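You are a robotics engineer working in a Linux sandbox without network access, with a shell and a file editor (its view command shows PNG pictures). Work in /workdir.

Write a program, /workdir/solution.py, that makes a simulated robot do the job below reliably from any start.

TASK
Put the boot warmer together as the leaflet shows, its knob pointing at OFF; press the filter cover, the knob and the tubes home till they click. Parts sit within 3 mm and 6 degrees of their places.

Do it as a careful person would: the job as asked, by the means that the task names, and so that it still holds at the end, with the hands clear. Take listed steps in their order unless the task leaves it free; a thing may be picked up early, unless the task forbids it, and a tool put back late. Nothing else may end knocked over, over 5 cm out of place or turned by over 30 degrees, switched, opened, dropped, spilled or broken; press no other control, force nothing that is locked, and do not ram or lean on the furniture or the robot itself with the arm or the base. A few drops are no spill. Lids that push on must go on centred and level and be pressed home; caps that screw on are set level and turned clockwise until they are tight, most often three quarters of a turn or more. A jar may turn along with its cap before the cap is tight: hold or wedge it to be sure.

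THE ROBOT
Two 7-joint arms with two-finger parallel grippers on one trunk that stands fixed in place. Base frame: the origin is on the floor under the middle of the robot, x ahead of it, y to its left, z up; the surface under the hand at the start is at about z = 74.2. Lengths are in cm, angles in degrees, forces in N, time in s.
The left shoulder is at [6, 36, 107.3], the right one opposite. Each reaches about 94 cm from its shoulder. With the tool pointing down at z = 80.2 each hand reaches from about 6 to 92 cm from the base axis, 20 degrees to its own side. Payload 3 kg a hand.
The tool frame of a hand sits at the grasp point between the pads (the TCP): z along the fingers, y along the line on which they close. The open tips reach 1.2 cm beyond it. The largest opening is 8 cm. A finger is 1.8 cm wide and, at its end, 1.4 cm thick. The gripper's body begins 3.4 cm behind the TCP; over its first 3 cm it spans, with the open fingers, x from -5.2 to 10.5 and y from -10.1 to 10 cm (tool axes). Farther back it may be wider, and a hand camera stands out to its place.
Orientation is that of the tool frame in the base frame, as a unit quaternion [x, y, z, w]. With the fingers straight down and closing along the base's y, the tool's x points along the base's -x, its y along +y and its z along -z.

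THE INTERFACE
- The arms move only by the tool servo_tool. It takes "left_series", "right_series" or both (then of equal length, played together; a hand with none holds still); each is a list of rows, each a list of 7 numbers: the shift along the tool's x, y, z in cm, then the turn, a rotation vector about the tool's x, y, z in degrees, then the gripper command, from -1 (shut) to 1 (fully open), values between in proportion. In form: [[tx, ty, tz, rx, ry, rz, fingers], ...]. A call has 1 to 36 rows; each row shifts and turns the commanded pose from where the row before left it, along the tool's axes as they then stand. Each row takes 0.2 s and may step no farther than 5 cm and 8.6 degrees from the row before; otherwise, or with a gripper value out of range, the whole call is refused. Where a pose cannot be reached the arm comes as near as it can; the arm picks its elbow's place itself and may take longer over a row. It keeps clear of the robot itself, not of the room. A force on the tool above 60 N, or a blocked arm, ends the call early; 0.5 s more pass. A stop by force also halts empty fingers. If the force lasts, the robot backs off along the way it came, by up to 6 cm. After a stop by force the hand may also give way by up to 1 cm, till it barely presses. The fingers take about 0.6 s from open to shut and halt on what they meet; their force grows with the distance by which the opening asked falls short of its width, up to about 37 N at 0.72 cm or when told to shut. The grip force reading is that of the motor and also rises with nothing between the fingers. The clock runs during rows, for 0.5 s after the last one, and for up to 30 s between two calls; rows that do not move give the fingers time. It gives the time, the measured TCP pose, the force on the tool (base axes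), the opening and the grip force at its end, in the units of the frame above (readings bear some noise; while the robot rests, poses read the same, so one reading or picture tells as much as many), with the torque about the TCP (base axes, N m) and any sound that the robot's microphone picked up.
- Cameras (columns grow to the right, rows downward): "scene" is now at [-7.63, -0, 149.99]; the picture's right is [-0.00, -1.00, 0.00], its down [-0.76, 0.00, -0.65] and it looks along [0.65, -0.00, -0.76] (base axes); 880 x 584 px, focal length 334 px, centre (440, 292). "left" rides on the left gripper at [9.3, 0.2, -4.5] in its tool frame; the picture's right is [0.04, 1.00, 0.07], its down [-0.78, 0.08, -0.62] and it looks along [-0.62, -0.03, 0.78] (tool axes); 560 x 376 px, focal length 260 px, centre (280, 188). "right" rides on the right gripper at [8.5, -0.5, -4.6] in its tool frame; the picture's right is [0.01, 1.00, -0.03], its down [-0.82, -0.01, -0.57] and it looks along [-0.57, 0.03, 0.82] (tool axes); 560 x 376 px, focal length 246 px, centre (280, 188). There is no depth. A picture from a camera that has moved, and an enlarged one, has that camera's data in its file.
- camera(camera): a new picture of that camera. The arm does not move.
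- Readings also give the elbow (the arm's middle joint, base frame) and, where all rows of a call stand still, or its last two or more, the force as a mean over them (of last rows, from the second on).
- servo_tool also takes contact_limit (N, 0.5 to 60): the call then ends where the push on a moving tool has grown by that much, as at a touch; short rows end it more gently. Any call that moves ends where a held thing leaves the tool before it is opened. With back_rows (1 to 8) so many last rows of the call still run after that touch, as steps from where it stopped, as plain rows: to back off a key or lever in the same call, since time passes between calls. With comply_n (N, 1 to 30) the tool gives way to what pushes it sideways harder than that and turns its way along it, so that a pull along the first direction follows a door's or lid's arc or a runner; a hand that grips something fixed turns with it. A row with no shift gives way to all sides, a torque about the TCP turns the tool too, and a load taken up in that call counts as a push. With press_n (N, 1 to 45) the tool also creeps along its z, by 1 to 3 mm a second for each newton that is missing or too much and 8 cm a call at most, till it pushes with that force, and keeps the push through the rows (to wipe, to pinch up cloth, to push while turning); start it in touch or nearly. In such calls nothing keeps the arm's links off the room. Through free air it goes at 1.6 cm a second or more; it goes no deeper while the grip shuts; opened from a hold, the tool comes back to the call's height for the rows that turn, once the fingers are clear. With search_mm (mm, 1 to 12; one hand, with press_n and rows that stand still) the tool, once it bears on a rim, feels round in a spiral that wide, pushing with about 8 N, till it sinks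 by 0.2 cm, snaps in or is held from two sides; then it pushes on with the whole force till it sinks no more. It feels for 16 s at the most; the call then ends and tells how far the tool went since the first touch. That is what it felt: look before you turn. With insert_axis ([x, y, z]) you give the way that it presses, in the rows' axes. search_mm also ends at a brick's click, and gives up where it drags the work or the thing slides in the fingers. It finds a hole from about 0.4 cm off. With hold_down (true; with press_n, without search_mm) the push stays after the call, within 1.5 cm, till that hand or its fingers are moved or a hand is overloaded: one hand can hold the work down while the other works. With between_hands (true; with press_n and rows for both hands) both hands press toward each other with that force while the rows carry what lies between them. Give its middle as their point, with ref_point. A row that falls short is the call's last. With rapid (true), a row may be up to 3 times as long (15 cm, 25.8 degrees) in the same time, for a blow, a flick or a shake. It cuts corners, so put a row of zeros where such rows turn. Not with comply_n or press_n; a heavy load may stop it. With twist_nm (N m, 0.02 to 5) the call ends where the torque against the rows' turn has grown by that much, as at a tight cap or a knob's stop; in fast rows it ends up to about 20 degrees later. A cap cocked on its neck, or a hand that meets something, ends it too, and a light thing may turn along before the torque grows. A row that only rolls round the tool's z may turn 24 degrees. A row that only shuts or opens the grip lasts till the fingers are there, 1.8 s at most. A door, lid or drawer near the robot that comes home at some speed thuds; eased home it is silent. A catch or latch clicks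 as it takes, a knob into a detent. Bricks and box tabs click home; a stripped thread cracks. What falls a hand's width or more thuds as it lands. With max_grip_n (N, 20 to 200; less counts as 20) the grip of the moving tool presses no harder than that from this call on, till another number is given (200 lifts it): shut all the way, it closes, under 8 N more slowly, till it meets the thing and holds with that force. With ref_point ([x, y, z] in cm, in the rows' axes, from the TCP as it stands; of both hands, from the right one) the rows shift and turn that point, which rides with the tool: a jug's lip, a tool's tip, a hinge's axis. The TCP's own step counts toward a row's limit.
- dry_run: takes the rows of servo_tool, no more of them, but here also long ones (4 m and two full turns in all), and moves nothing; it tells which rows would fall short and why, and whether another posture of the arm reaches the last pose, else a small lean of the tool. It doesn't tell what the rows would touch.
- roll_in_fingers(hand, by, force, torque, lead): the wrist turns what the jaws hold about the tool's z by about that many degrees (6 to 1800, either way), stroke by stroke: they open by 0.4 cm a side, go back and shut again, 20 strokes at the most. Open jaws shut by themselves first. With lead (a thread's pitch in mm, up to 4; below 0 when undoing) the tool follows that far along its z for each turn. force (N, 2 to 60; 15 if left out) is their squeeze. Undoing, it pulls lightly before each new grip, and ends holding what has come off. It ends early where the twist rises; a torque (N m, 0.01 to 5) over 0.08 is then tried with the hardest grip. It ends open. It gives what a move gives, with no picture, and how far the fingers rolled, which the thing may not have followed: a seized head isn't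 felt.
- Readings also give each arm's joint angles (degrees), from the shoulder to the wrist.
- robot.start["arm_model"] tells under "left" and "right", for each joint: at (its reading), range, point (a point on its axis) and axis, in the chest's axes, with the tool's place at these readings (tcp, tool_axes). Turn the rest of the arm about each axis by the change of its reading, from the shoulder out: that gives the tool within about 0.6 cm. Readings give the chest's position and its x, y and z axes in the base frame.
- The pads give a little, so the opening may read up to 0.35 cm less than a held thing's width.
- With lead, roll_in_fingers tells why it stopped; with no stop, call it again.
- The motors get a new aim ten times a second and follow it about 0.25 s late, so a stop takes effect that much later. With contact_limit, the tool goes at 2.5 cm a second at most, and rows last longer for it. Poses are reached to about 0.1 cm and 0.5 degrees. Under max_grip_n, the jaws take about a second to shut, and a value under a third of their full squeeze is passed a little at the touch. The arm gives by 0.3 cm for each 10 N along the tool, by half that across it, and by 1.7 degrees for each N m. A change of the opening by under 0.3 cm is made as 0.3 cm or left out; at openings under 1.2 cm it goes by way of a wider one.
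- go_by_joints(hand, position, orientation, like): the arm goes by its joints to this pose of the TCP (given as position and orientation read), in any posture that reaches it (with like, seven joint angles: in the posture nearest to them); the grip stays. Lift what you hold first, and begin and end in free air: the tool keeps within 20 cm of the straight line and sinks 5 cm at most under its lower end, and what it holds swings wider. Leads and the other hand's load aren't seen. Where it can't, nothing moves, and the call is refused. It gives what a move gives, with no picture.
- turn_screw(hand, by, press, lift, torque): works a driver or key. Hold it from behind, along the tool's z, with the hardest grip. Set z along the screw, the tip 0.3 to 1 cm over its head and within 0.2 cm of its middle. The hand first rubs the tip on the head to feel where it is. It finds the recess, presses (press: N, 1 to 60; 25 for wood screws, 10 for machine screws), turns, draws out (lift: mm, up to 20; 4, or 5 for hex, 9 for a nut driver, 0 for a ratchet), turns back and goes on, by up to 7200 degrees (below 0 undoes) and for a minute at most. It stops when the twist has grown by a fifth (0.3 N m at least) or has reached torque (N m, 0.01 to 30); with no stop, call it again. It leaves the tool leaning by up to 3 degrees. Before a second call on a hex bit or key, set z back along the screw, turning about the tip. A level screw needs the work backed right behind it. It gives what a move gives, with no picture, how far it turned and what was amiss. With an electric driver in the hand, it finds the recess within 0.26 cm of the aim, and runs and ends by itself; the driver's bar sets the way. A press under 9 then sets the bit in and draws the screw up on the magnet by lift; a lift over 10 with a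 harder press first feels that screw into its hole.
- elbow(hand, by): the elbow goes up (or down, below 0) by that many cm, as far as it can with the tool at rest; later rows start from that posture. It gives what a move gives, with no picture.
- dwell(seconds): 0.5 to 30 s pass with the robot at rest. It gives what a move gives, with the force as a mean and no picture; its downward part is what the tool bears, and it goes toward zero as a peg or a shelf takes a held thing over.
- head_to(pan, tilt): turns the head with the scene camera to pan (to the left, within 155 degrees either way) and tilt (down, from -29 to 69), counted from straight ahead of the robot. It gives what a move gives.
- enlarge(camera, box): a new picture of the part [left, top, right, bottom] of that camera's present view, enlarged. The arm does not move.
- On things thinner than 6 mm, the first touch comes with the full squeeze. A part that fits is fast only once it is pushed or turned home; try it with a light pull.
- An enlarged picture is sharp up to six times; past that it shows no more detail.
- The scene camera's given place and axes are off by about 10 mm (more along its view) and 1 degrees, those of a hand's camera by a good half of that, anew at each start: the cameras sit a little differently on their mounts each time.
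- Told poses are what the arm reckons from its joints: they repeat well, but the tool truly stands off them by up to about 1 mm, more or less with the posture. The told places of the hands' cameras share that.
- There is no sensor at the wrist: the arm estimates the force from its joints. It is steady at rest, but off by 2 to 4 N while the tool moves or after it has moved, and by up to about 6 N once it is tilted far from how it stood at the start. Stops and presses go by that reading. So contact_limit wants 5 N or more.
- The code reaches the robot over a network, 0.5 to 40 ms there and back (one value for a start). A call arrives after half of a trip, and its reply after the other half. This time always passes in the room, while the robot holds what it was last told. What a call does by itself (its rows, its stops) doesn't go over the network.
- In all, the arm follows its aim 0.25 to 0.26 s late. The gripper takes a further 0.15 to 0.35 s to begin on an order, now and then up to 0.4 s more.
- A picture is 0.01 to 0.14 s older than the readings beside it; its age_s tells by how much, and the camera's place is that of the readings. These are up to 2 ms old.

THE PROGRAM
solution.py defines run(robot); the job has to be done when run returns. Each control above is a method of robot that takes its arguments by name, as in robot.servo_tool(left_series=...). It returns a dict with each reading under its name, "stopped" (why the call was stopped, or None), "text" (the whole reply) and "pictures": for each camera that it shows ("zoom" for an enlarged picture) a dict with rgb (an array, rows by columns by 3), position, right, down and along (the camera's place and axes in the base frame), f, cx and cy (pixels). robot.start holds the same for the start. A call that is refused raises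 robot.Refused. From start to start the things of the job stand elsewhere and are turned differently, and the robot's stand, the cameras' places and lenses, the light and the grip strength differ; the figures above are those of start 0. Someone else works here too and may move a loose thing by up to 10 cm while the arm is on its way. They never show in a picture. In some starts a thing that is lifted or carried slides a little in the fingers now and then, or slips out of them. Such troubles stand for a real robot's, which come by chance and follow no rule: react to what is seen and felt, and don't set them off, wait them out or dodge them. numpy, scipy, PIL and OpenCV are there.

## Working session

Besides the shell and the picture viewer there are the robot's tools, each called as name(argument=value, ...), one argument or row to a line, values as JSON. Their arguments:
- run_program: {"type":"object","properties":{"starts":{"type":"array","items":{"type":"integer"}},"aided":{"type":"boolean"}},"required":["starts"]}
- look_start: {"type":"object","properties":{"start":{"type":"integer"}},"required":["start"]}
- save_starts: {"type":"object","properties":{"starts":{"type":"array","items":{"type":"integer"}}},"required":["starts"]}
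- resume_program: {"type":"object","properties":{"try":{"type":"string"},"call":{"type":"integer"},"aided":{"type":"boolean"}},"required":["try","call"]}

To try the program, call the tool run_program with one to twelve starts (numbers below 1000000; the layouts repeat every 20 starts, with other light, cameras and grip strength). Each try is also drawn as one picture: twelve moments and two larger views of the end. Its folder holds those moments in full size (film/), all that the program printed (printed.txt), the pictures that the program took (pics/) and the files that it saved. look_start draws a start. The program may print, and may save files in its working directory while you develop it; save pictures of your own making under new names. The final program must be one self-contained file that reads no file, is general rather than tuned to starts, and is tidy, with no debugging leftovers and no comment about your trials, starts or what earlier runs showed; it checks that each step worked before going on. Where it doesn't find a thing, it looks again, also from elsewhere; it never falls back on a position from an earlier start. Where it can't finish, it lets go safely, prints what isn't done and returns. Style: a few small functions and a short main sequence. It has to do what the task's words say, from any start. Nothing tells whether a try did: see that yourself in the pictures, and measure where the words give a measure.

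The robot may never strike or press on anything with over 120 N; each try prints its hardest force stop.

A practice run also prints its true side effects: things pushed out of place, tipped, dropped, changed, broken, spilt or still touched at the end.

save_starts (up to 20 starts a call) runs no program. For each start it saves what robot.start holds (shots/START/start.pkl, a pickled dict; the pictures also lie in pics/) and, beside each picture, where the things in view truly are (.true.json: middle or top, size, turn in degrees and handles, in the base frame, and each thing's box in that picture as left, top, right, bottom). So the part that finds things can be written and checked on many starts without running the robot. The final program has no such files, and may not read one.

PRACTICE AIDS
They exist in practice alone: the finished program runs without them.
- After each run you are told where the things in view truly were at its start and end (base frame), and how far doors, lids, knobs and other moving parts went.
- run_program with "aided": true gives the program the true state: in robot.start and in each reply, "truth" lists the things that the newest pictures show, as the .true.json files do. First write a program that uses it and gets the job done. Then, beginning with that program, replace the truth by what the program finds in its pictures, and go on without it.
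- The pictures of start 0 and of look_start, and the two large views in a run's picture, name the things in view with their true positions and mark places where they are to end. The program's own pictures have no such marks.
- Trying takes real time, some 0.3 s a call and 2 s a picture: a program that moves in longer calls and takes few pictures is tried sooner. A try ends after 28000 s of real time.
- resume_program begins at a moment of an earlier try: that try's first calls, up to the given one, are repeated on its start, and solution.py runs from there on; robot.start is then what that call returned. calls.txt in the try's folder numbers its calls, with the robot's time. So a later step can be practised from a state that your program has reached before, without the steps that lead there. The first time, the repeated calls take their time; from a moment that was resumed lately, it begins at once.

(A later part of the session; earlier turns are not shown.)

run_program(
  starts=[0,1,2,3,4,5,6,7,8,9],
  aided=true,
)

```text
start 0: the program ran to its end; ended at 35 s after 28 calls; force stops 0; side effects: none; picture: runs/008_start0/film.png
truly, at the start (base frame, cm): boot warmer base middle [64.1, 10.3, 77.6], turned 4.0 degrees; felt filter middle [54.7, 22.7, 75.0], turned 134.0 degrees; drip cup middle [67.7, -8.0, 75.0], turned 165.0 degrees; nozzle middle [58.5, 32.0, 77.5], turned 91.0 degrees; drip cup middle [69.8, -17.0, 75.0], turned 147.0 degrees; nozzle middle [48.4, 5.9, 77.5], turned -45.0 degrees; filter cover middle [56.8, -4.7, 75.3], turned 80.0 degrees; timer knob middle [75.7, 34.0, 75.0], turned -122.0 degrees; air tube middle [62.6, 39.2, 75.9], turned 100.0 degrees; air tube middle [57.6, -16.7, 75.9], turned -54.0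 degrees; worn sole brush middle [60.2, 46.4, 76.3], turned -80.0 degrees
truly, at the end (base frame, cm): boot warmer base middle [64.1, 10.3, 77.6], turned 4.0 degrees; felt filter middle [54.7, 22.7, 75.0], turned 134.0 degrees; drip cup middle [67.7, -8.0, 75.0], turned 165.0 degrees; nozzle middle [58.5, 32.0, 77.5], turned 91.0 degrees; drip cup middle [69.8, -17.0, 75.0], turned 147.0 degrees; nozzle middle [48.4, 5.9, 77.5], turned -45.0 degrees; filter cover middle [56.8, -4.7, 75.3], turned 80.0 degrees; timer knob middle [75.7, 34.0, 75.0], turned -122.0 degrees; air tube middle [62.6, 39.2, 75.9], turned 100.0 degrees; air tube middle [57.6, -16.7, 75.9], turned -54.0 degrees; thumb nut middle [52.3, 66.8, 77.6], turned -89.0 degrees
no ik left [34.603757   24.71657401 98.70137764]
[([94.3, 6.8, 87.0], [40.5, 18.6, 25.6], -85.0)]

start 1: the program ran to its end; ended at 31 s after 26 calls; force stops 0; side effects: none; picture: runs/008_start1/film.png
truly, at the start (base frame, cm): boot warmer base middle [56.8, -14.5, 77.2], turned -7.0 degrees; felt filter middle [46.9, -28.8, 74.5], turned 38.0 degrees; drip cup middle [38.2, -9.3, 74.4], turned 163.0 degrees; nozzle middle [67.1, 4.5, 77.1], turned 177.0 degrees; drip cup middle [51.5, 18.0, 74.4], turned -166.0 degrees; nozzle middle [30.8, -32.6, 77.1], turned -36.0 degrees; filter cover middle [57.9, -28.3, 74.7], turned -148.0 degrees; timer knob middle [32.0, -11.8, 74.5], turned 118.0 degrees; air tube middle [47.5, 6.4, 75.4], turned -24.0 degrees; air tube middle [39.8, -38.0, 75.4], turned 84.0 degrees; worn sole brush middle [54.7, 27.4, 75.7], turned -106.0 degrees; leaflet middle [80.9, -16.3, 87.6], turned -94.0 degrees; light switch rocker middle [97.3, 4.5, 123.9], turned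 to 7.0 degrees (shut -7.0, open 7.0)
truly, at the end (base frame, cm): boot warmer base middle [56.8, -14.5, 77.2], turned -7.0 degrees; felt filter middle [46.9, -28.8, 74.5], turned 38.0 degrees; drip cup middle [38.2, -9.3, 74.4], turned 163.0 degrees; nozzle middle [67.1, 4.5, 77.1], turned 177.0 degrees; drip cup middle [51.5, 18.0, 74.4], turned -166.0 degrees; nozzle middle [30.8, -32.6, 77.1], turned -36.0 degrees; filter cover middle [57.9, -28.3, 74.7], turned -148.0 degrees; timer knob middle [32.0, -11.8, 74.5], turned 118.0 degrees; air tube middle [47.5, 6.4, 75.4], turned -24.0 degrees; air tube middle [39.8, -38.0, 75.4], turned 84.0 degrees; thumb nut middle [45.7, 48.2, 77.0], turned -112.0 degrees; boot scraper middle [54.6, 44.7, 78.3], turned -112.0 degrees; new sole brush middle [54.6, 44.7, 76.4], turned -112.0 degrees
truly, parts that move: light switch rocker turns from -7 (shut) to 7 (open) degrees: 7 at the start, 7 to 7 on the way, 7 at the end
no ik left [36.19218025 10.11227323 99.82524461]
no ik right [ 28.79223535 -24.56420089 102.95603545]
right [ 30.   6.  -0. 125.   0.  49.  82.] [23.3, 6.4, 6.4, 125.0, -0.7, 48.7, 82.1] None
[([80.9, -16.3, 87.6], [44.4, 20.4, 28.1], -94.0)]

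start 2: the program ran to its end; ended at 33 s after 26 calls; force stops 0; side effects: none; picture: runs/008_start2/film.png
truly, at the start (base frame, cm): boot warmer base middle [62.0, -18.8, 78.1], turned -109.0 degrees; felt filter middle [54.0, 6.2, 75.3], turned -147.0 degrees; drip cup middle [56.2, -41.7, 75.3], turned 75.0 degrees; nozzle middle [65.3, 10.6, 78.0], turned -53.0 degrees; drip cup middle [74.6, -24.0, 75.3], turned -8.0 degrees; nozzle middle [45.4, -9.4, 78.0], turned 17.0 degrees; filter cover middle [43.3, -18.0, 75.6], turned -92.0 degrees; timer knob middle [73.0, -36.9, 75.3], turned 93.0 degrees; air tube middle [76.5, 3.6, 76.2], turned -8.0 degrees; air tube middle [45.5, -39.5, 76.2], turned 124.0 degrees; worn sole brush middle [63.7, 23.3, 76.6], turned -93.0 degrees; thumb nut middle [70.3, 42.5, 78.0], turned -95.0 degrees; boot scraper middle [60.3, 43.4, 79.4], turned -95.0 degrees; new sole brush middle [60.3, 43.4, 77.4], turned -95.0 degrees; thumb nut middle [50.2, 44.4, 78.0], turned -95.0 degrees; leaflet middle [94.3, 39.2, 88.3], turned -96.0 degrees
truly, at the end (base frame, cm): boot warmer base middle [62.0, -18.8, 78.1], turned -109.0 degrees; felt filter middle [54.0, 6.2, 75.3], turned -147.0 degrees; drip cup middle [56.2, -41.7, 75.3], turned 75.0 degrees; nozzle middle [65.3, 10.6, 78.0], turned -53.0 degrees; drip cup middle [74.6, -24.0, 75.3], turned -8.0 degrees; nozzle middle [45.4, -9.4, 78.0], turned 17.0 degrees; filter cover middle [43.3, -18.0, 75.6], turned -92.0 degrees; timer knob middle [73.0, -36.9, 75.3], turned 93.0 degrees; air tube middle [76.5, 3.6, 76.2], turned -8.0 degrees; air tube middle [45.5, -39.5, 76.2], turned 124.0 degrees; thumb nut middle [50.2, 44.4, 78.0], turned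 -95.0 degrees; boot scraper middle [60.3, 43.4, 79.4], turned -95.0 degrees; new sole brush middle [60.3, 43.4, 77.4], turned -95.0 degrees
no ik left [ 60.61880891 -17.02147055  93.6836453 ]
no ik right [ 31.30908242 -27.13660938 101.64816427]
[([89.5, -25.3, 88.3], [44.0, 20.2, 27.8], -95.0)]

start 3: the program ran to its end; ended at 28 s after 24 calls; force stops 0; side effects: none; picture: runs/008_start3/film.png
truly, at the start (base frame, cm): boot warmer base middle [66.4, -16.6, 77.0], turned -93.0 degrees; felt filter middle [63.1, 7.5, 74.2], turned -130.0 degrees; drip cup middle [48.5, -38.6, 74.1], turned 119.0 degrees; nozzle middle [57.3, 16.5, 76.9], turned -128.0 degrees; drip cup middle [80.8, -25.4, 74.1], turned 111.0 degrees; nozzle middle [81.0, -12.4, 76.9], turned 53.0 degrees; filter cover middle [50.1, -16.1, 74.4], turned -161.0 degrees; timer knob middle [51.8, -5.9, 74.2], turned 132.0 degrees; air tube middle [77.1, 11.1, 75.1], turned 54.0 degrees; air tube middle [70.3, -38.9, 75.1], turned 21.0 degrees; worn sole brush middle [67.5, 23.9, 75.4], turned -96.0 degrees
truly, at the end (base frame, cm): boot warmer base middle [66.4, -16.6, 77.0], turned -93.0 degrees; felt filter middle [63.1, 7.5, 74.2], turned -130.0 degrees; drip cup middle [48.5, -38.6, 74.1], turned 119.0 degrees; nozzle middle [57.3, 16.5, 76.9], turned -128.0 degrees; drip cup middle [80.8, -25.4, 74.1], turned 111.0 degrees; nozzle middle [81.0, -12.4, 76.9], turned 53.0 degrees; filter cover middle [50.1, -16.1, 74.4], turned -161.0 degrees; timer knob middle [51.8, -5.9, 74.2], turned 132.0 degrees; air tube middle [77.1, 11.1, 75.1], turned 54.0 degrees; air tube middle [70.3, -38.9, 75.1], turned 21.0 degrees; thumb nut middle [55.8, 44.7, 76.7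], turned -98.0 degrees
no ik left [ 65.82351034 -17.8987218   93.67847858]
no ik left [ 61.52101244 -21.91591586  98.343     ]
no ik right [ 38.26065762 -26.07147935 103.63266208]
[([97.6, -14.9, 86.6], [42.0, 19.3, 26.5], -91.0)]

start 4: the program ran to its end; ended at 29 s after 24 calls; force stops 0; side effects: none; picture: runs/008_start4/film.png
truly, at the start (base frame, cm): boot warmer base middle [66.6, -18.6, 77.5], turned 163.0 degrees; felt filter middle [79.0, 10.9, 74.6], turned 114.0 degrees; drip cup middle [50.0, 15.3, 74.6], turned 49.0 degrees; nozzle middle [67.2, -0.3, 77.4], turned -116.0 degrees; drip cup middle [45.4, -8.4, 74.6], turned -103.0 degrees; nozzle middle [44.1, -25.4, 77.4], turned -170.0 degrees; filter cover middle [56.1, 1.1, 74.9], turned 127.0 degrees; timer knob middle [56.3, -27.2, 74.6], turned -19.0 degrees; air tube middle [61.5, 21.9, 75.6], turned -178.0 degrees; air tube middle [69.5, 10.6, 81.4], turned -86.0 degrees; worn sole brush middle [63.5, 35.4, 75.9], turned -89.0 degrees
truly, at the end (base frame, cm): boot warmer base middle [66.6, -18.6, 77.5], turned 163.0 degrees; felt filter middle [79.0, 10.9, 74.6], turned 114.0 degrees; drip cup middle [50.0, 15.3, 74.6], turned 49.0 degrees; nozzle middle [67.2, -0.3, 77.4], turned -116.0 degrees; drip cup middle [45.4, -8.4, 74.6], turned -103.0 degrees; nozzle middle [44.1, -25.4, 77.4], turned -170.0 degrees; filter cover middle [56.1, 1.1, 74.9], turned 127.0 degrees; timer knob middle [56.3, -27.2, 74.6], turned -19.0 degrees; air tube middle [61.5, 21.9, 75.6], turned -178.0 degrees; air tube middle [69.5, 10.6, 81.4], turned -86.0 degrees; thumb nut middle [54.4, 53.6, 77.2], turned -90.0 degrees
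no ik left [ 64.07165745 -18.87472196  93.56384248]
no ik left [ 59.9562836  -25.62703675  97.36      ]
no ik right [ 38.12745818 -29.77985989 103.81301151]
[([96.8, 0.3, 86.3], [39.9, 18.3, 25.2], -100.0)]

start 5: the program ran to its end; ended at 30 s after 26 calls; force stops 0; side effects: none; picture: runs/008_start5/film.png
truly, at the start (base frame, cm): boot warmer base middle [58.4, 2.9, 78.2], turned 8.0 degrees; felt filter middle [45.7, 21.9, 75.5], turned 98.0 degrees; drip cup middle [66.2, -12.5, 75.5], turned -156.0 degrees; nozzle middle [69.0, 26.0, 78.1], turned 9.0 degrees; drip cup middle [71.4, -28.4, 75.5], turned 76.0 degrees; nozzle middle [42.6, -13.3, 78.1], turned 85.0 degrees; filter cover middle [56.6, -14.7, 75.7], turned -2.0 degrees; timer knob middle [54.2, 22.2, 75.5], turned -58.0 degrees; air tube middle [72.8, -11.8, 76.4], turned -73.0 degrees; air tube middle [56.7, -27.4, 76.4], turned -30.0 degrees; worn sole brush middle [55.3, 34.7, 76.8], turned -94.0 degrees; leaflet middle [91.9, -0.4, 89.0], turned -91.0 degrees; thumb nut middle [64.9, 55.3, 78.2], turned -88.0 degrees; boot scraper middle [54.9, 55.0, 79.6], turned -88.0 degrees; light switch rocker middle [104.1, 19.1, 124.9], turned to 7.0 degrees (shut -7.0, open 7.0)
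truly, at the end (base frame, cm): boot warmer base middle [58.4, 2.9, 78.2], turned 8.0 degrees; felt filter middle [45.7, 21.9, 75.5], turned 98.0 degrees; drip cup middle [66.2, -12.5, 75.5], turned -156.0 degrees; nozzle middle [69.0, 26.0, 78.1], turned 9.0 degrees; drip cup middle [71.4, -28.4, 75.5], turned 76.0 degrees; nozzle middle [42.6, -13.3, 78.1], turned 85.0 degrees; filter cover middle [56.6, -14.7, 75.7], turned -2.0 degrees; timer knob middle [54.2, 22.2, 75.5], turned -58.0 degrees; air tube middle [72.8, -11.8, 76.4], turned -73.0 degrees; air tube middle [56.7, -27.4, 76.4], turned -30.0 degrees; thumb nut middle [44.8, 54.7, 78.2], turned -88.0 degrees; boot scraper middle [54.9, 55.0, 79.6], turned -88.0 degrees; new sole brush middle [54.9, 55.0, 77.6], turned -88.0 degrees; worn sole brush middle [55.3, 34.7, 76.8], turned -94.0 degrees
truly, parts that move: light switch rocker turns from -7 (shut) to 7 (open) degrees: 7 at the start, 7 to 7 on the way, 7 at the end
no ik left [ 30.39649915  17.38353661 102.53341871]
no ik right [ 34.74368993 -18.57021207 100.49208001]
[([91.9, -0.4, 89.0], [45.3, 20.8, 28.6], -91.0)]

start 6: the program ran to its end; ended at 33 s after 26 calls; force stops 0; side effects: none; picture: runs/008_start6/film.png
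truly, at the start (base frame, cm): boot warmer base middle [65.6, -13.8, 76.7], turned -79.0 degrees; felt filter middle [52.4, 1.4, 74.0], turned -59.0 degrees; drip cup middle [82.3, 11.1, 74.0], turned -63.0 degrees; nozzle middle [64.2, 2.9, 76.7], turned -158.0 degrees; drip cup middle [72.1, -44.9, 74.0], turned -111.0 degrees; nozzle middle [48.1, -30.5, 76.7], turned -119.0 degrees; filter cover middle [63.1, -42.2, 74.3], turned 111.0 degrees; timer knob middle [82.8, -25.9, 74.0], turned 25.0 degrees; air tube middle [81.6, -8.5, 74.9], turned -17.0 degrees; air tube middle [66.4, -31.3, 74.9], turned -104.0 degrees; worn sole brush middle [70.9, 22.1, 75.2], turned -70.0 degrees; thumb nut middle [55.6, 34.5, 76.5], turned -68.0 degrees; boot scraper middle [64.5, 38.0, 77.8], turned -68.0 degrees
truly, at the end (base frame, cm): boot warmer base middle [65.6, -13.8, 76.7], turned -79.0 degrees; felt filter middle [52.4, 1.4, 74.0], turned -59.0 degrees; drip cup middle [82.3, 11.1, 74.0], turned -63.0 degrees; nozzle middle [64.2, 2.9, 76.7], turned -158.0 degrees; drip cup middle [72.1, -44.9, 74.0], turned -111.0 degrees; nozzle middle [48.1, -30.5, 76.7], turned -119.0 degrees; filter cover middle [63.1, -42.2, 74.3], turned 111.0 degrees; timer knob middle [82.8, -25.9, 74.0], turned 25.0 degrees; air tube middle [81.6, -8.5, 74.9], turned -17.0 degrees; air tube middle [66.4, -31.3, 74.9], turned -104.0 degrees; thumb nut middle [55.6, 34.5, 76.5], turned -68.0 degrees
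no ik left [ 64.86358183 -12.14393071  92.53089681]
no ik right [ 37.95318644 -21.4307819  104.32613263]
[([97.4, -19.5, 86.2], [41.3, 18.9, 26.1], -93.0)]

start 7: the program ran to its end; ended at 35 s after 28 calls; force stops 0; side effects: none; picture: runs/008_start7/film.png
truly, at the start (base frame, cm): boot warmer base middle [67.6, 0.8, 77.8], turned -132.0 degrees; felt filter middle [46.0, 10.5, 75.1], turned 57.0 degrees; drip cup middle [48.0, -6.3, 75.0], turned 148.0 degrees; nozzle middle [54.3, 7.9, 77.7], turned -36.0 degrees; drip cup middle [67.1, -21.5, 75.0], turned -24.0 degrees; nozzle middle [60.7, -23.1, 77.7], turned 7.0 degrees; filter cover middle [65.6, 28.9, 75.3], turned 140.0 degrees; timer knob middle [76.2, -18.6, 75.1], turned -98.0 degrees; air tube middle [53.3, 28.4, 75.9], turned -92.0 degrees; air tube middle [49.7, -20.9, 75.9], turned 142.0 degrees; worn sole brush middle [66.0, 40.8, 76.3], turned -107.0 degrees; leaflet middle [95.5, 1.8, 86.9], turned -95.0 degrees
truly, at the end (base frame, cm): boot warmer base middle [67.6, 0.8, 77.8], turned -132.0 degrees; felt filter middle [46.0, 10.5, 75.1], turned 57.0 degrees; drip cup middle [48.0, -6.3, 75.0], turned 148.0 degrees; nozzle middle [54.3, 7.9, 77.7], turned -36.0 degrees; drip cup middle [67.1, -21.5, 75.0], turned -24.0 degrees; nozzle middle [60.7, -23.1, 77.7], turned 7.0 degrees; filter cover middle [65.6, 28.9, 75.3], turned 140.0 degrees; timer knob middle [76.2, -18.6, 75.1], turned -98.0 degrees; air tube middle [53.3, 28.4, 75.9], turned -92.0 degrees; air tube middle [49.7, -20.9, 75.9], turned 142.0 degrees; thumb nut middle [52.4, 62.8, 77.7], turned -102.0 degrees
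no ik right [ 38.49172015 -13.50957264  99.87245947]
[([95.5, 1.8, 86.9], [40.0, 18.4, 25.3], -95.0)]

start 8: the program ran to its end; ended at 33 s after 26 calls; force stops 0; side effects: none; picture: runs/008_start8/film.png
truly, at the start (base frame, cm): boot warmer base middle [66.8, 10.8, 77.3], turned -88.0 degrees; felt filter middle [51.6, 25.8, 74.5], turned -101.0 degrees; drip cup middle [78.2, 27.8, 74.4], turned 38.0 degrees; nozzle middle [53.4, 16.5, 77.2], turned 136.0 degrees; drip cup middle [51.2, -18.1, 74.4], turned 115.0 degrees; nozzle middle [76.4, -18.5, 77.2], turned -161.0 degrees; filter cover middle [49.0, -4.4, 74.7], turned 0.0 degrees; timer knob middle [67.5, -10.9, 74.5], turned 110.0 degrees; air tube middle [73.8, 37.7, 75.4], turned 75.0 degrees; air tube middle [81.4, 8.2, 75.4], turned -178.0 degrees; worn sole brush middle [57.2, 46.8, 75.6], turned -86.0 degrees; thumb nut middle [56.3, 67.2, 77.0], turned -97.0 degrees; boot scraper middle [65.9, 66.1, 78.3], turned -97.0 degrees
truly, at the end (base frame, cm): boot warmer base middle [66.8, 10.8, 77.3], turned -88.0 degrees; felt filter middle [51.6, 25.8, 74.5], turned -101.0 degrees; drip cup middle [78.2, 27.8, 74.4], turned 38.0 degrees; nozzle middle [53.4, 16.5, 77.2], turned 136.0 degrees; drip cup middle [51.2, -18.1, 74.4], turned 115.0 degrees; nozzle middle [76.4, -18.5, 77.2], turned -161.0 degrees; filter cover middle [49.0, -4.4, 74.7], turned 0.0 degrees; timer knob middle [67.5, -10.9, 74.5], turned 110.0 degrees; air tube middle [73.8, 37.7, 75.4], turned 75.0 degrees; air tube middle [81.4, 8.2, 75.4], turned -178.0 degrees; worn sole brush middle [57.2, 46.8, 75.6], turned -86.0 degrees
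no ik left [ 39.94054869  25.36364442 102.61037387]
no ik right [65.40173607  9.2073542  93.33043155]
[([95.7, 9.2, 86.1], [39.7, 18.2, 25.1], -91.0)]

start 9: the program ran to its end; ended at 30 s after 26 calls; force stops 0; side effects: none; picture: runs/008_start9/film.png
truly, at the start (base frame, cm): boot warmer base middle [57.1, -9.2, 77.5], turned 6.0 degrees; felt filter middle [48.0, 14.3, 74.8], turned 111.0 degrees; drip cup middle [59.9, 5.6, 74.7], turned 51.0 degrees; nozzle middle [70.5, 18.4, 77.4], turned -91.0 degrees; drip cup middle [38.1, -10.5, 74.7], turned -94.0 degrees; nozzle middle [38.0, -19.8, 77.4], turned 52.0 degrees; filter cover middle [46.1, 3.0, 75.0], turned 43.0 degrees; timer knob middle [60.6, -34.1, 74.8], turned -140.0 degrees; air tube middle [49.5, 22.7, 75.6], turned 177.0 degrees; air tube middle [44.7, -27.9, 75.6], turned -1.0 degrees; worn sole brush middle [59.0, 31.3, 76.0], turned -92.0 degrees; thumb nut middle [61.4, 47.8, 77.4], turned -105.0 degrees; boot scraper middle [51.9, 50.3, 78.7], turned -105.0 degrees; new sole brush middle [51.9, 50.3, 76.8], turned -105.0 degrees; leaflet middle [84.8, 50.9, 88.1], turned -91.0 degrees; thumb nut middle [42.3, 52.8, 77.4], turned -105.0 degrees
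truly, at the end (base frame, cm): boot warmer base middle [57.1, -9.2, 77.5], turned 6.0 degrees; felt filter middle [48.0, 14.3, 74.8], turned 111.0 degrees; drip cup middle [59.9, 5.6, 74.7], turned 51.0 degrees; nozzle middle [70.5, 18.4, 77.4], turned -91.0 degrees; drip cup middle [38.1, -10.5, 74.7], turned -94.0 degrees; nozzle middle [38.0, -19.8, 77.4], turned 52.0 degrees; filter cover middle [46.1, 3.0, 75.0], turned 43.0 degrees; timer knob middle [60.6, -34.1, 74.8], turned -140.0 degrees; air tube middle [49.5, 22.7, 75.6], turned 177.0 degrees; air tube middle [44.7, -27.9, 75.6], turned -1.0 degrees; thumb nut middle [42.3, 52.8, 77.4], turned -105.0 degrees; boot scraper middle [51.9, 50.3, 78.7], turned -105.0 degrees; new sole brush middle [51.9, 50.3, 76.8], turned -105.0 degrees; thumb nut middle [61.4, 47.8, 77.4], turned -105.0 degrees
no ik left [ 32.61688542   7.69816372 104.4067164 ]
no ik right [ 32.4790838  -25.25844103 104.41919948]
right [ 34.   5.  -0. 125.   0.  50.  81.] [25.5, 5.5, 8.0, 124.9, -1.1, 49.7, 81.2] None
[([87.9, -1.7, 88.1], [45.1, 20.7, 28.5], -95.0)]
```

run_program(
  starts=[10,11,12,13,14,15,16,17,18,19],
  aided=true,
)

```text
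start 10: the program ran to its end; ended at 31 s after 26 calls; force stops 0; side effects: none; picture: runs/009_start10/film.png
truly, at the start (base frame, cm): boot warmer base middle [58.7, 2.0, 78.9], turned -81.0 degrees; felt filter middle [43.7, 14.3, 75.9], turned -158.0 degrees; drip cup middle [62.9, -24.3, 75.8], turned -117.0 degrees; nozzle middle [65.1, 21.7, 78.8], turned 94.0 degrees; drip cup middle [38.1, -23.0, 75.8], turned 81.0 degrees; nozzle middle [41.9, 4.7, 78.8], turned 89.0 degrees; filter cover middle [53.7, 20.5, 76.2], turned -73.0 degrees; timer knob middle [49.2, -18.0, 75.9], turned -71.0 degrees; air tube middle [48.8, 31.5, 76.9], turned -83.0 degrees; air tube middle [62.5, -17.0, 82.9], turned 38.0 degrees; worn sole brush middle [60.0, 41.3, 77.0], turned -102.0 degrees; leaflet middle [86.0, -2.7, 88.3], turned -84.0 degrees; boot scraper middle [63.1, 58.3, 79.7], turned -93.0 degrees; new sole brush middle [63.1, 58.3, 77.8], turned -93.0 degrees; thumb nut middle [53.5, 58.9, 78.3], turned -93.0 degrees; thumb nut middle [72.7, 57.8, 78.3], turned -93.0 degrees
truly, at the end (base frame, cm): boot warmer base middle [58.7, 2.0, 78.9], turned -81.0 degrees; felt filter middle [43.7, 14.3, 75.9], turned -158.0 degrees; drip cup middle [62.9, -24.3, 75.8], turned -117.0 degrees; nozzle middle [65.1, 21.7, 78.8], turned 94.0 degrees; drip cup middle [38.1, -23.0, 75.8], turned 81.0 degrees; nozzle middle [41.9, 4.7, 78.8], turned 89.0 degrees; filter cover middle [53.7, 20.5, 76.2], turned -73.0 degrees; timer knob middle [49.2, -18.0, 75.9], turned -71.0 degrees; air tube middle [48.8, 31.5, 76.9], turned -83.0 degrees; air tube middle [62.5, -17.0, 82.9], turned 38.0 degrees; thumb nut middle [53.5, 58.9, 78.3],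 turned -93.0 degrees; boot scraper middle [63.1, 58.3, 79.7], turned -93.0 degrees
no ik left [ 32.69937519  16.23487842 104.93325921]
no ik right [ 33.07565572 -14.30280894 105.54922688]
[([86.0, -2.7, 88.3], [42.2, 19.3, 26.6], -84.0)]

start 11: the program ran to its end; ended at 35 s after 28 calls; force stops 0; side effects: none; picture: runs/009_start11/film.png
truly, at the start (base frame, cm): boot warmer base middle [66.8, 5.0, 77.9], turned -165.0 degrees; felt filter middle [59.4, -25.4, 75.3], turned -159.0 degrees; drip cup middle [55.4, 18.6, 75.2], turned -115.0 degrees; nozzle middle [46.9, 13.9, 77.8], turned 34.0 degrees; drip cup middle [75.8, -11.0, 75.2], turned 9.0 degrees; nozzle middle [67.9, -29.9, 77.8], turned -135.0 degrees; filter cover middle [58.8, -8.7, 75.5], turned -9.0 degrees; timer knob middle [58.0, -33.4, 75.3], turned -2.0 degrees; air tube middle [72.8, 21.2, 76.1], turned 61.0 degrees; air tube middle [79.1, -26.4, 76.1], turned -174.0 degrees; worn sole brush middle [56.2, 30.1, 76.5], turned -76.0 degrees; boot scraper middle [52.6, 50.1, 79.1], turned -87.0 degrees; thumb nut middle [43.1, 49.5, 77.8], turned -87.0 degrees; new sole brush middle [52.6, 50.1, 77.2], turned -87.0 degrees; thumb nut middle [62.0, 50.6, 77.8], turned -87.0 degrees
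truly, at the end (base frame, cm): boot warmer base middle [66.8, 5.0, 77.9], turned -165.0 degrees; felt filter middle [59.4, -25.4, 75.3], turned -159.0 degrees; drip cup middle [55.4, 18.6, 75.2], turned -115.0 degrees; nozzle middle [46.9, 13.9, 77.8], turned 34.0 degrees; drip cup middle [75.8, -11.0, 75.2], turned 9.0 degrees; nozzle middle [67.9, -29.9, 77.8], turned -135.0 degrees; filter cover middle [58.8, -8.7, 75.5], turned -9.0 degrees; timer knob middle [58.0, -33.4, 75.3], turned -2.0 degrees; air tube middle [72.8, 21.2, 76.1], turned 61.0 degrees; air tube middle [79.1, -26.4, 76.1], turned -174.0 degrees; thumb nut middle [43.1, 49.5, 77.8], turned -87.0 degrees; boot scraper middle [52.6, 50.1, 79.1], turned -87.0 degrees; new sole brush middle [52.6, 50.1, 77.2], turned -87.0 degrees; thumb nut middle [62.0, 50.6, 77.8], turned -87.0 degrees
no ik left [ 41.77780524  22.05255404 103.93972976]
[([97.8, -1.3, 87.9], [42.6, 19.5, 26.9], -93.0)]

start 12: the program ran to its end; ended at 32 s after 26 calls; force stops 0; side effects: none; picture: runs/009_start12/film.png
truly, at the start (base frame, cm): boot warmer base middle [65.4, 14.9, 77.5], turned -95.0 degrees; felt filter middle [46.0, 35.6, 74.9], turned -101.0 degrees; drip cup middle [63.4, -13.2, 74.8], turned 150.0 degrees; nozzle middle [55.9, 34.9, 77.5], turned -94.0 degrees; drip cup middle [50.6, -9.4, 74.8], turned -80.0 degrees; nozzle middle [63.9, -2.2, 77.5], turned -18.0 degrees; filter cover middle [81.8, -7.7, 75.1], turned 157.0 degrees; timer knob middle [72.0, 33.6, 74.9], turned -173.0 degrees; air tube middle [71.9, 39.6, 75.7], turned -82.0 degrees; air tube middle [83.3, 4.7, 75.7], turned 169.0 degrees; worn sole brush middle [63.4, 50.4, 76.1], turned -87.0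 degrees
truly, at the end (base frame, cm): boot warmer base middle [65.4, 14.9, 77.5], turned -95.0 degrees; felt filter middle [46.0, 35.6, 74.9], turned -101.0 degrees; drip cup middle [63.4, -13.2, 74.8], turned 150.0 degrees; nozzle middle [55.9, 34.9, 77.5], turned -94.0 degrees; drip cup middle [50.6, -9.4, 74.8], turned -80.0 degrees; nozzle middle [63.9, -2.2, 77.5], turned -18.0 degrees; filter cover middle [81.8, -7.7, 75.1], turned 157.0 degrees; timer knob middle [72.0, 33.6, 74.9], turned -173.0 degrees; air tube middle [71.9, 39.6, 75.7], turned -82.0 degrees; air tube middle [83.3, 4.7, 75.7], turned 169.0 degrees; thumb nut middle [46.5, 64.2, 77.4], turned -85.0 degrees; boot scraper middle [56.1, 65.1, 78.7], turned -85.0 degrees
no ik left [ 38.03505158  25.64062661 105.0391311 ]
no ik right [63.74306373 13.92252191 92.86477683]
[([99.0, 12.4, 87.8], [43.7, 20.0, 27.6], -89.0)]

start 13: the program ran to its end; ended at 32 s after 26 calls; force stops 0; side effects: none; picture: runs/009_start13/film.png
truly, at the start (base frame, cm): boot warmer base middle [62.7, 3.3, 77.6], turned -82.0 degrees; felt filter middle [57.5, 19.9, 74.9], turned 55.0 degrees; drip cup middle [44.8, 14.6, 74.9], turned -64.0 degrees; nozzle middle [60.3, 29.1, 77.6], turned -97.0 degrees; drip cup middle [50.0, -23.4, 74.9], turned -149.0 degrees; nozzle middle [74.8, 6.5, 77.6], turned 125.0 degrees; filter cover middle [47.4, -6.0, 75.2], turned -158.0 degrees; timer knob middle [53.7, -12.3, 74.9], turned -98.0 degrees; air tube middle [70.1, 27.4, 75.8], turned -171.0 degrees; air tube middle [66.4, -18.5, 75.8], turned 73.0 degrees; worn sole brush middle [50.4, 37.6, 76.2], turned -82.0 degrees; leaflet middle [90.9, 0.0, 86.8], turned -80.0 degrees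; thumb nut middle [41.0, 53.4, 77.5], turned -63.0 degrees
truly, at the end (base frame, cm): boot warmer base middle [62.7, 3.3, 77.6], turned -82.0 degrees; felt filter middle [57.5, 19.9, 74.9], turned 55.0 degrees; drip cup middle [44.8, 14.6, 74.9], turned -64.0 degrees; nozzle middle [60.3, 29.1, 77.6], turned -97.0 degrees; drip cup middle [50.0, -23.4, 74.9], turned -149.0 degrees; nozzle middle [74.8, 6.5, 77.6], turned 125.0 degrees; filter cover middle [47.4, -6.0, 75.2], turned -158.0 degrees; timer knob middle [53.7, -12.3, 74.9], turned -98.0 degrees; air tube middle [70.1, 27.4, 75.8], turned -171.0 degrees; air tube middle [66.4, -18.5, 75.8], turned 73.0 degrees; thumb nut middle [41.0, 53.4, 77.5], turned -63.0 degrees; boot scraper middle [49.8, 57.9, 78.9], turned -63.0 degrees; new sole brush middle [49.8, 57.9, 77.0], turned -63.0 degrees; worn sole brush middle [50.4, 37.6, 76.2], turned -82.0 degrees; thumb nut middle [58.7, 62.4, 77.5], turned -63.0 degrees
no ik left [ 37.31637063  19.80432625 104.30988416]
no ik right [ 36.63668896 -16.2631815  100.60932741]
[([90.9, 0.0, 86.8], [40.4, 18.5, 25.5], -80.0)]

start 14: the program ran to its end; ended at 32 s after 26 calls; force stops 0; side effects: none; picture: runs/009_start14/film.png
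truly, at the start (base frame, cm): boot warmer base middle [64.3, 2.4, 78.1], turned -76.0 degrees; felt filter middle [58.6, 21.4, 75.3], turned -32.0 degrees; drip cup middle [45.8, -24.8, 75.3], turned -117.0 degrees; nozzle middle [49.1, 14.0, 78.1], turned 50.0 degrees; drip cup middle [43.4, -8.4, 75.3], turned 163.0 degrees; nozzle middle [64.1, -18.5, 78.1], turned -19.0 degrees; filter cover middle [55.8, -16.0, 75.6], turned -90.0 degrees; timer knob middle [68.9, 20.0, 75.3], turned 104.0 degrees; air tube middle [77.9, -1.6, 81.9], turned -18.0 degrees; air tube middle [77.1, -16.0, 76.2], turned 0.0 degrees; worn sole brush middle [56.8, 41.3, 76.6], turned -91.0 degrees; leaflet middle [92.1, 3.9, 87.7], turned -92.0 degrees
truly, at the end (base frame, cm): boot warmer base middle [64.3, 2.4, 78.1], turned -76.0 degrees; felt filter middle [58.6, 21.4, 75.3], turned -32.0 degrees; drip cup middle [45.8, -24.8, 75.3], turned -117.0 degrees; nozzle middle [49.1, 14.0, 78.1], turned 50.0 degrees; drip cup middle [43.4, -8.4, 75.3], turned 163.0 degrees; nozzle middle [64.1, -18.5, 78.1], turned -19.0 degrees; filter cover middle [55.8, -16.0, 75.6], turned -90.0 degrees; timer knob middle [68.9, 20.0, 75.3], turned 104.0 degrees; air tube middle [77.9, -1.6, 81.9], turned -18.0 degrees; air tube middle [77.1, -16.0, 76.2], turned 0.0 degrees; thumb nut middle [46.1, 59.6, 78.0], turned -85.0 degrees; boot scraper middle [56.2, 60.4, 79.4], turned -85.0 degrees; new sole brush middle [56.2, 60.4, 77.4], turned -85.0 degrees; worn sole brush middle [56.8, 41.3, 76.6], turned -91.0 degrees
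no ik left [ 35.33342897  17.85210658 100.28895504]
no ik right [ 39.76857312 -17.49164027 103.12326895]
[([92.1, 3.9, 87.7], [41.8, 19.2, 26.4], -92.0)]

start 15: the program ran to its end; ended at 30 s after 24 calls; force stops 0; side effects: none; picture: runs/009_start15/film.png
truly, at the start (base frame, cm): boot warmer base middle [48.0, -14.7, 78.0], turned -17.0 degrees; felt filter middle [30.5, 3.3, 75.0], turned -45.0 degrees; drip cup middle [48.5, 13.0, 75.0], turned 69.0 degrees; nozzle middle [44.4, 0.8, 77.9], turned 58.0 degrees; drip cup middle [39.9, -34.9, 75.0], turned -80.0 degrees; nozzle middle [33.4, -26.7, 77.9], turned -142.0 degrees; filter cover middle [29.2, -13.3, 75.3], turned 58.0 degrees; timer knob middle [25.4, -40.0, 75.0], turned 71.0 degrees; air tube middle [61.3, 9.0, 76.0], turned 130.0 degrees; air tube middle [46.7, -27.1, 82.0], turned 26.0 degrees; worn sole brush middle [52.7, 22.5, 76.2], turned -87.0 degrees; boot scraper middle [49.5, 39.6, 78.9], turned -97.0 degrees; thumb nut middle [39.7, 40.7, 77.5], turned -97.0 degrees
truly, at the end (base frame, cm): boot warmer base middle [48.0, -14.7, 78.0], turned -17.0 degrees; felt filter middle [30.5, 3.3, 75.0], turned -45.0 degrees; drip cup middle [48.5, 13.0, 75.0], turned 69.0 degrees; nozzle middle [44.4, 0.8, 77.9], turned 58.0 degrees; drip cup middle [39.9, -34.9, 75.0], turned -80.0 degrees; nozzle middle [33.4, -26.7, 77.9], turned -142.0 degrees; filter cover middle [29.2, -13.3, 75.3], turned 58.0 degrees; timer knob middle [25.4, -40.0, 75.0], turned 71.0 degrees; air tube middle [61.3, 9.0, 76.0], turned 130.0 degrees; air tube middle [46.7, -27.1, 82.0], turned 26.0 degrees; thumb nut middle [39.7, 40.7, 77.5], turned -97.0 degrees; boot scraper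 middle [49.5, 39.6, 78.9], turned -97.0 degrees; new sole brush middle [49.5, 39.6, 77.0], turned -97.0 degrees; thumb nut middle [59.2, 38.4, 77.5], turned -97.0 degrees
no ik left [ 28.63848605  11.70464799 100.87068136]
no ik right [ 19.77543795 -29.4952812  102.28703325]
no ik right [ 30.06849656 -24.26772732 105.39466609]
[([79.1, -21.2, 88.3], [45.1, 20.7, 28.5], -94.0)]

start 16: the program ran to its end; ended at 33 s after 26 calls; force stops 0; side effects: none; picture: runs/009_start16/film.png
truly, at the start (base frame, cm): boot warmer base middle [60.6, -19.8, 77.0], turned -95.0 degrees; felt filter middle [43.3, 21.7, 74.4], turned -154.0 degrees; drip cup middle [38.9, -14.8, 74.3], turned 150.0 degrees; nozzle middle [64.1, 12.1, 76.9], turned 156.0 degrees; drip cup middle [45.2, -20.7, 74.3], turned -19.0 degrees; nozzle middle [45.4, -13.3, 76.9], turned 133.0 degrees; filter cover middle [47.3, -31.2, 74.6], turned 97.0 degrees; timer knob middle [43.6, 9.0, 74.4], turned -99.0 degrees; air tube middle [53.3, -1.7, 75.2], turned 84.0 degrees; air tube middle [65.4, -40.0, 75.2], turned 36.0 degrees; worn sole brush middle [55.6, 30.0, 75.6], turned -96.0 degrees
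truly, at the end (base frame, cm): boot warmer base middle [60.6, -19.8, 77.0], turned -95.0 degrees; felt filter middle [43.3, 21.7, 74.4], turned -154.0 degrees; drip cup middle [38.9, -14.8, 74.3], turned 150.0 degrees; nozzle middle [64.1, 12.1, 76.9], turned 156.0 degrees; drip cup middle [45.2, -20.7, 74.3], turned -19.0 degrees; nozzle middle [45.4, -13.3, 76.9], turned 133.0 degrees; filter cover middle [47.3, -31.2, 74.6], turned 97.0 degrees; timer knob middle [43.6, 9.0, 74.4], turned -99.0 degrees; air tube middle [53.3, -1.7, 75.2], turned 84.0 degrees; air tube middle [65.4, -40.0, 75.2], turned 36.0 degrees; thumb nut middle [52.1, 48.5, 76.9], turned -101.0 degrees; boot scraper middle [61.6, 46.6, 78.3], turned -101.0 degrees
no ik left [ 58.58762536 -18.36699533  92.29118035]
no ik right [ 29.1631089  -25.58002804  99.55627971]
[([86.5, -4.3, 86.6], [41.3, 18.9, 26.1], -91.0)]

start 17: the program ran to its end; ended at 31 s after 26 calls; force stops 0; side effects: none; picture: runs/009_start17/film.png
truly, at the start (base frame, cm): boot warmer base middle [51.6, 5.2, 76.8], turned -81.0 degrees; felt filter middle [40.5, -14.9, 74.1], turned 78.0 degrees; drip cup middle [64.2, -14.4, 74.1], turned -124.0 degrees; nozzle middle [39.3, 24.8, 76.7], turned -177.0 degrees; drip cup middle [54.6, -10.7, 74.1], turned -109.0 degrees; nozzle middle [40.0, -6.4, 76.7], turned -148.0 degrees; filter cover middle [37.8, 6.1, 74.3], turned -41.0 degrees; timer knob middle [32.1, 34.4, 74.1], turned 75.0 degrees; air tube middle [52.0, 27.4, 75.0], turned -143.0 degrees; air tube middle [66.6, 6.1, 75.0], turned 1.0 degrees; worn sole brush middle [39.7, 41.7, 75.4], turned -100.0 degrees; leaflet middle [82.3, 18.0, 86.9], turned -91.0 degrees
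truly, at the end (base frame, cm): boot warmer base middle [51.6, 5.2, 76.8], turned -81.0 degrees; felt filter middle [40.5, -14.9, 74.1], turned 78.0 degrees; drip cup middle [64.2, -14.4, 74.1], turned -124.0 degrees; nozzle middle [39.3, 24.8, 76.7], turned -177.0 degrees; drip cup middle [54.6, -10.7, 74.1], turned -109.0 degrees; nozzle middle [40.0, -6.4, 76.7], turned -148.0 degrees; filter cover middle [37.8, 6.1, 74.3], turned -41.0 degrees; timer knob middle [32.1, 34.4, 74.1], turned 75.0 degrees; air tube middle [52.0, 27.4, 75.0], turned -143.0 degrees; air tube middle [66.6, 6.1, 75.0], turned 1.0 degrees; thumb nut middle [37.2, 59.2, 76.8], turned -80.0 degrees; boot scraper middle [47.1, 60.9, 78.1], turned -80.0 degrees; worn sole brush middle [39.7, 41.7, 75.4], turned -100.0 degrees; new sole brush middle [47.1, 60.9, 76.2], turned -80.0 degrees; thumb nut middle [56.9, 62.6, 76.8], turned -80.0 degrees
no ik left [ 28.48647766  23.69780602 103.97289141]
no ik right [ 27.01693772 -13.64973501 102.14772554]
[([82.3, 18.0, 86.9], [43.2, 19.8, 27.3], -91.0)]

start 18: the program ran to its end; ended at 31 s after 26 calls; force stops 0; side effects: none; picture: runs/009_start18/film.png
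truly, at the start (base frame, cm): boot warmer base middle [57.2, 0.2, 77.9], turned -99.0 degrees; felt filter middle [61.6, -18.7, 74.9], turned -97.0 degrees; drip cup middle [70.4, -24.6, 74.9], turned -31.0 degrees; nozzle middle [72.2, 11.6, 77.8], turned 151.0 degrees; drip cup middle [40.2, -0.5, 74.9], turned 81.0 degrees; nozzle middle [60.0, -26.3, 77.8], turned -31.0 degrees; filter cover middle [67.9, 18.9, 75.2], turned -15.0 degrees; timer knob middle [45.1, -24.8, 74.9], turned -59.0 degrees; air tube middle [48.2, 21.2, 75.9], turned -114.0 degrees; air tube middle [39.9, -15.2, 75.9], turned -33.0 degrees; worn sole brush middle [59.2, 38.6, 76.1], turned -86.0 degrees; leaflet middle [87.0, -3.0, 86.5], turned -91.0 degrees; thumb nut middle [57.8, 56.3, 77.4], turned -92.0 degrees
truly, at the end (base frame, cm): boot warmer base middle [57.2, 0.2, 77.9], turned -99.0 degrees; felt filter middle [61.6, -18.7, 74.9], turned -97.0 degrees; drip cup middle [70.4, -24.6, 74.9], turned -31.0 degrees; nozzle middle [72.2, 11.6, 77.8], turned 151.0 degrees; drip cup middle [40.2, -0.5, 74.9], turned 81.0 degrees; nozzle middle [60.0, -26.3, 77.8], turned -31.0 degrees; filter cover middle [67.9, 18.9, 75.2], turned -15.0 degrees; timer knob middle [45.1, -24.8, 74.9], turned -59.0 degrees; air tube middle [48.2, 21.2, 75.9], turned -114.0 degrees; air tube middle [39.9, -15.2, 75.9], turned -33.0 degrees; thumb nut middle [38.4, 57.0, 77.4], turned -92.0 degrees; boot scraper middle [48.1, 56.6, 78.7], turned -92.0 degrees; new sole brush middle [48.1, 56.6, 76.8], turned -92.0 degrees; thumb nut middle [57.8, 56.3, 77.4], turned -92.0 degrees
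no ik left [ 33.10717166  16.57963181 104.95873359]
no ik right [ 28.93522049 -17.72760576  99.28408859]
[([87.0, -3.0, 86.5], [39.5, 18.1, 24.9], -91.0)]

start 19: the program ran to its end; ended at 33 s after 28 calls; force stops 0; side effects: none; picture: runs/009_start19/film.png
truly, at the start (base frame, cm): boot warmer base middle [62.1, -9.0, 78.2], turned -102.0 degrees; felt filter middle [62.9, 9.1, 75.5], turned 105.0 degrees; drip cup middle [74.3, -16.8, 75.5], turned -103.0 degrees; nozzle middle [50.6, 10.0, 78.1], turned -9.0 degrees; drip cup middle [59.2, -30.3, 75.5], turned -98.0 degrees; nozzle middle [71.6, -39.8, 78.1], turned 30.0 degrees; filter cover middle [49.4, -8.9, 75.8], turned -7.0 degrees; timer knob middle [57.3, 20.8, 75.5], turned 96.0 degrees; air tube middle [76.5, 12.9, 76.4], turned -68.0 degrees; air tube middle [44.5, -33.7, 76.4], turned 142.0 degrees; worn sole brush middle [58.6, 27.3, 76.9], turned -90.0 degrees; leaflet middle [87.7, -13.4, 87.1], turned -88.0 degrees; boot scraper middle [56.5, 45.2, 79.6], turned -81.0 degrees; thumb nut middle [46.7, 43.6, 78.2], turned -81.0 degrees; new sole brush middle [56.5, 45.2, 77.6], turned -81.0 degrees
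truly, at the end (base frame, cm): boot warmer base middle [62.1, -9.0, 78.2], turned -102.0 degrees; felt filter middle [62.9, 9.1, 75.5], turned 105.0 degrees; drip cup middle [74.3, -16.8, 75.5], turned -103.0 degrees; nozzle middle [50.6, 10.0, 78.1], turned -9.0 degrees; drip cup middle [59.2, -30.3, 75.5], turned -98.0 degrees; nozzle middle [71.6, -39.8, 78.1], turned 30.0 degrees; filter cover middle [49.4, -8.9, 75.8], turned -7.0 degrees; timer knob middle [57.3, 20.8, 75.5], turned 96.0 degrees; air tube middle [76.5, 12.9, 76.4], turned -68.0 degrees; air tube middle [44.5, -33.7, 76.4], turned 142.0 degrees; thumb nut middle [46.7, 43.6, 78.2], turned -81.0 degrees; boot scraper middle [56.5, 45.2, 79.6], turned -81.0 degrees; new sole brush middle [56.5, 45.2, 77.6], turned -81.0 degrees
no ik right [ 33.87841434 -24.26332215 102.21081904]
[([87.7, -13.4, 87.1], [39.2, 18.0, 24.7], -88.0)]
```

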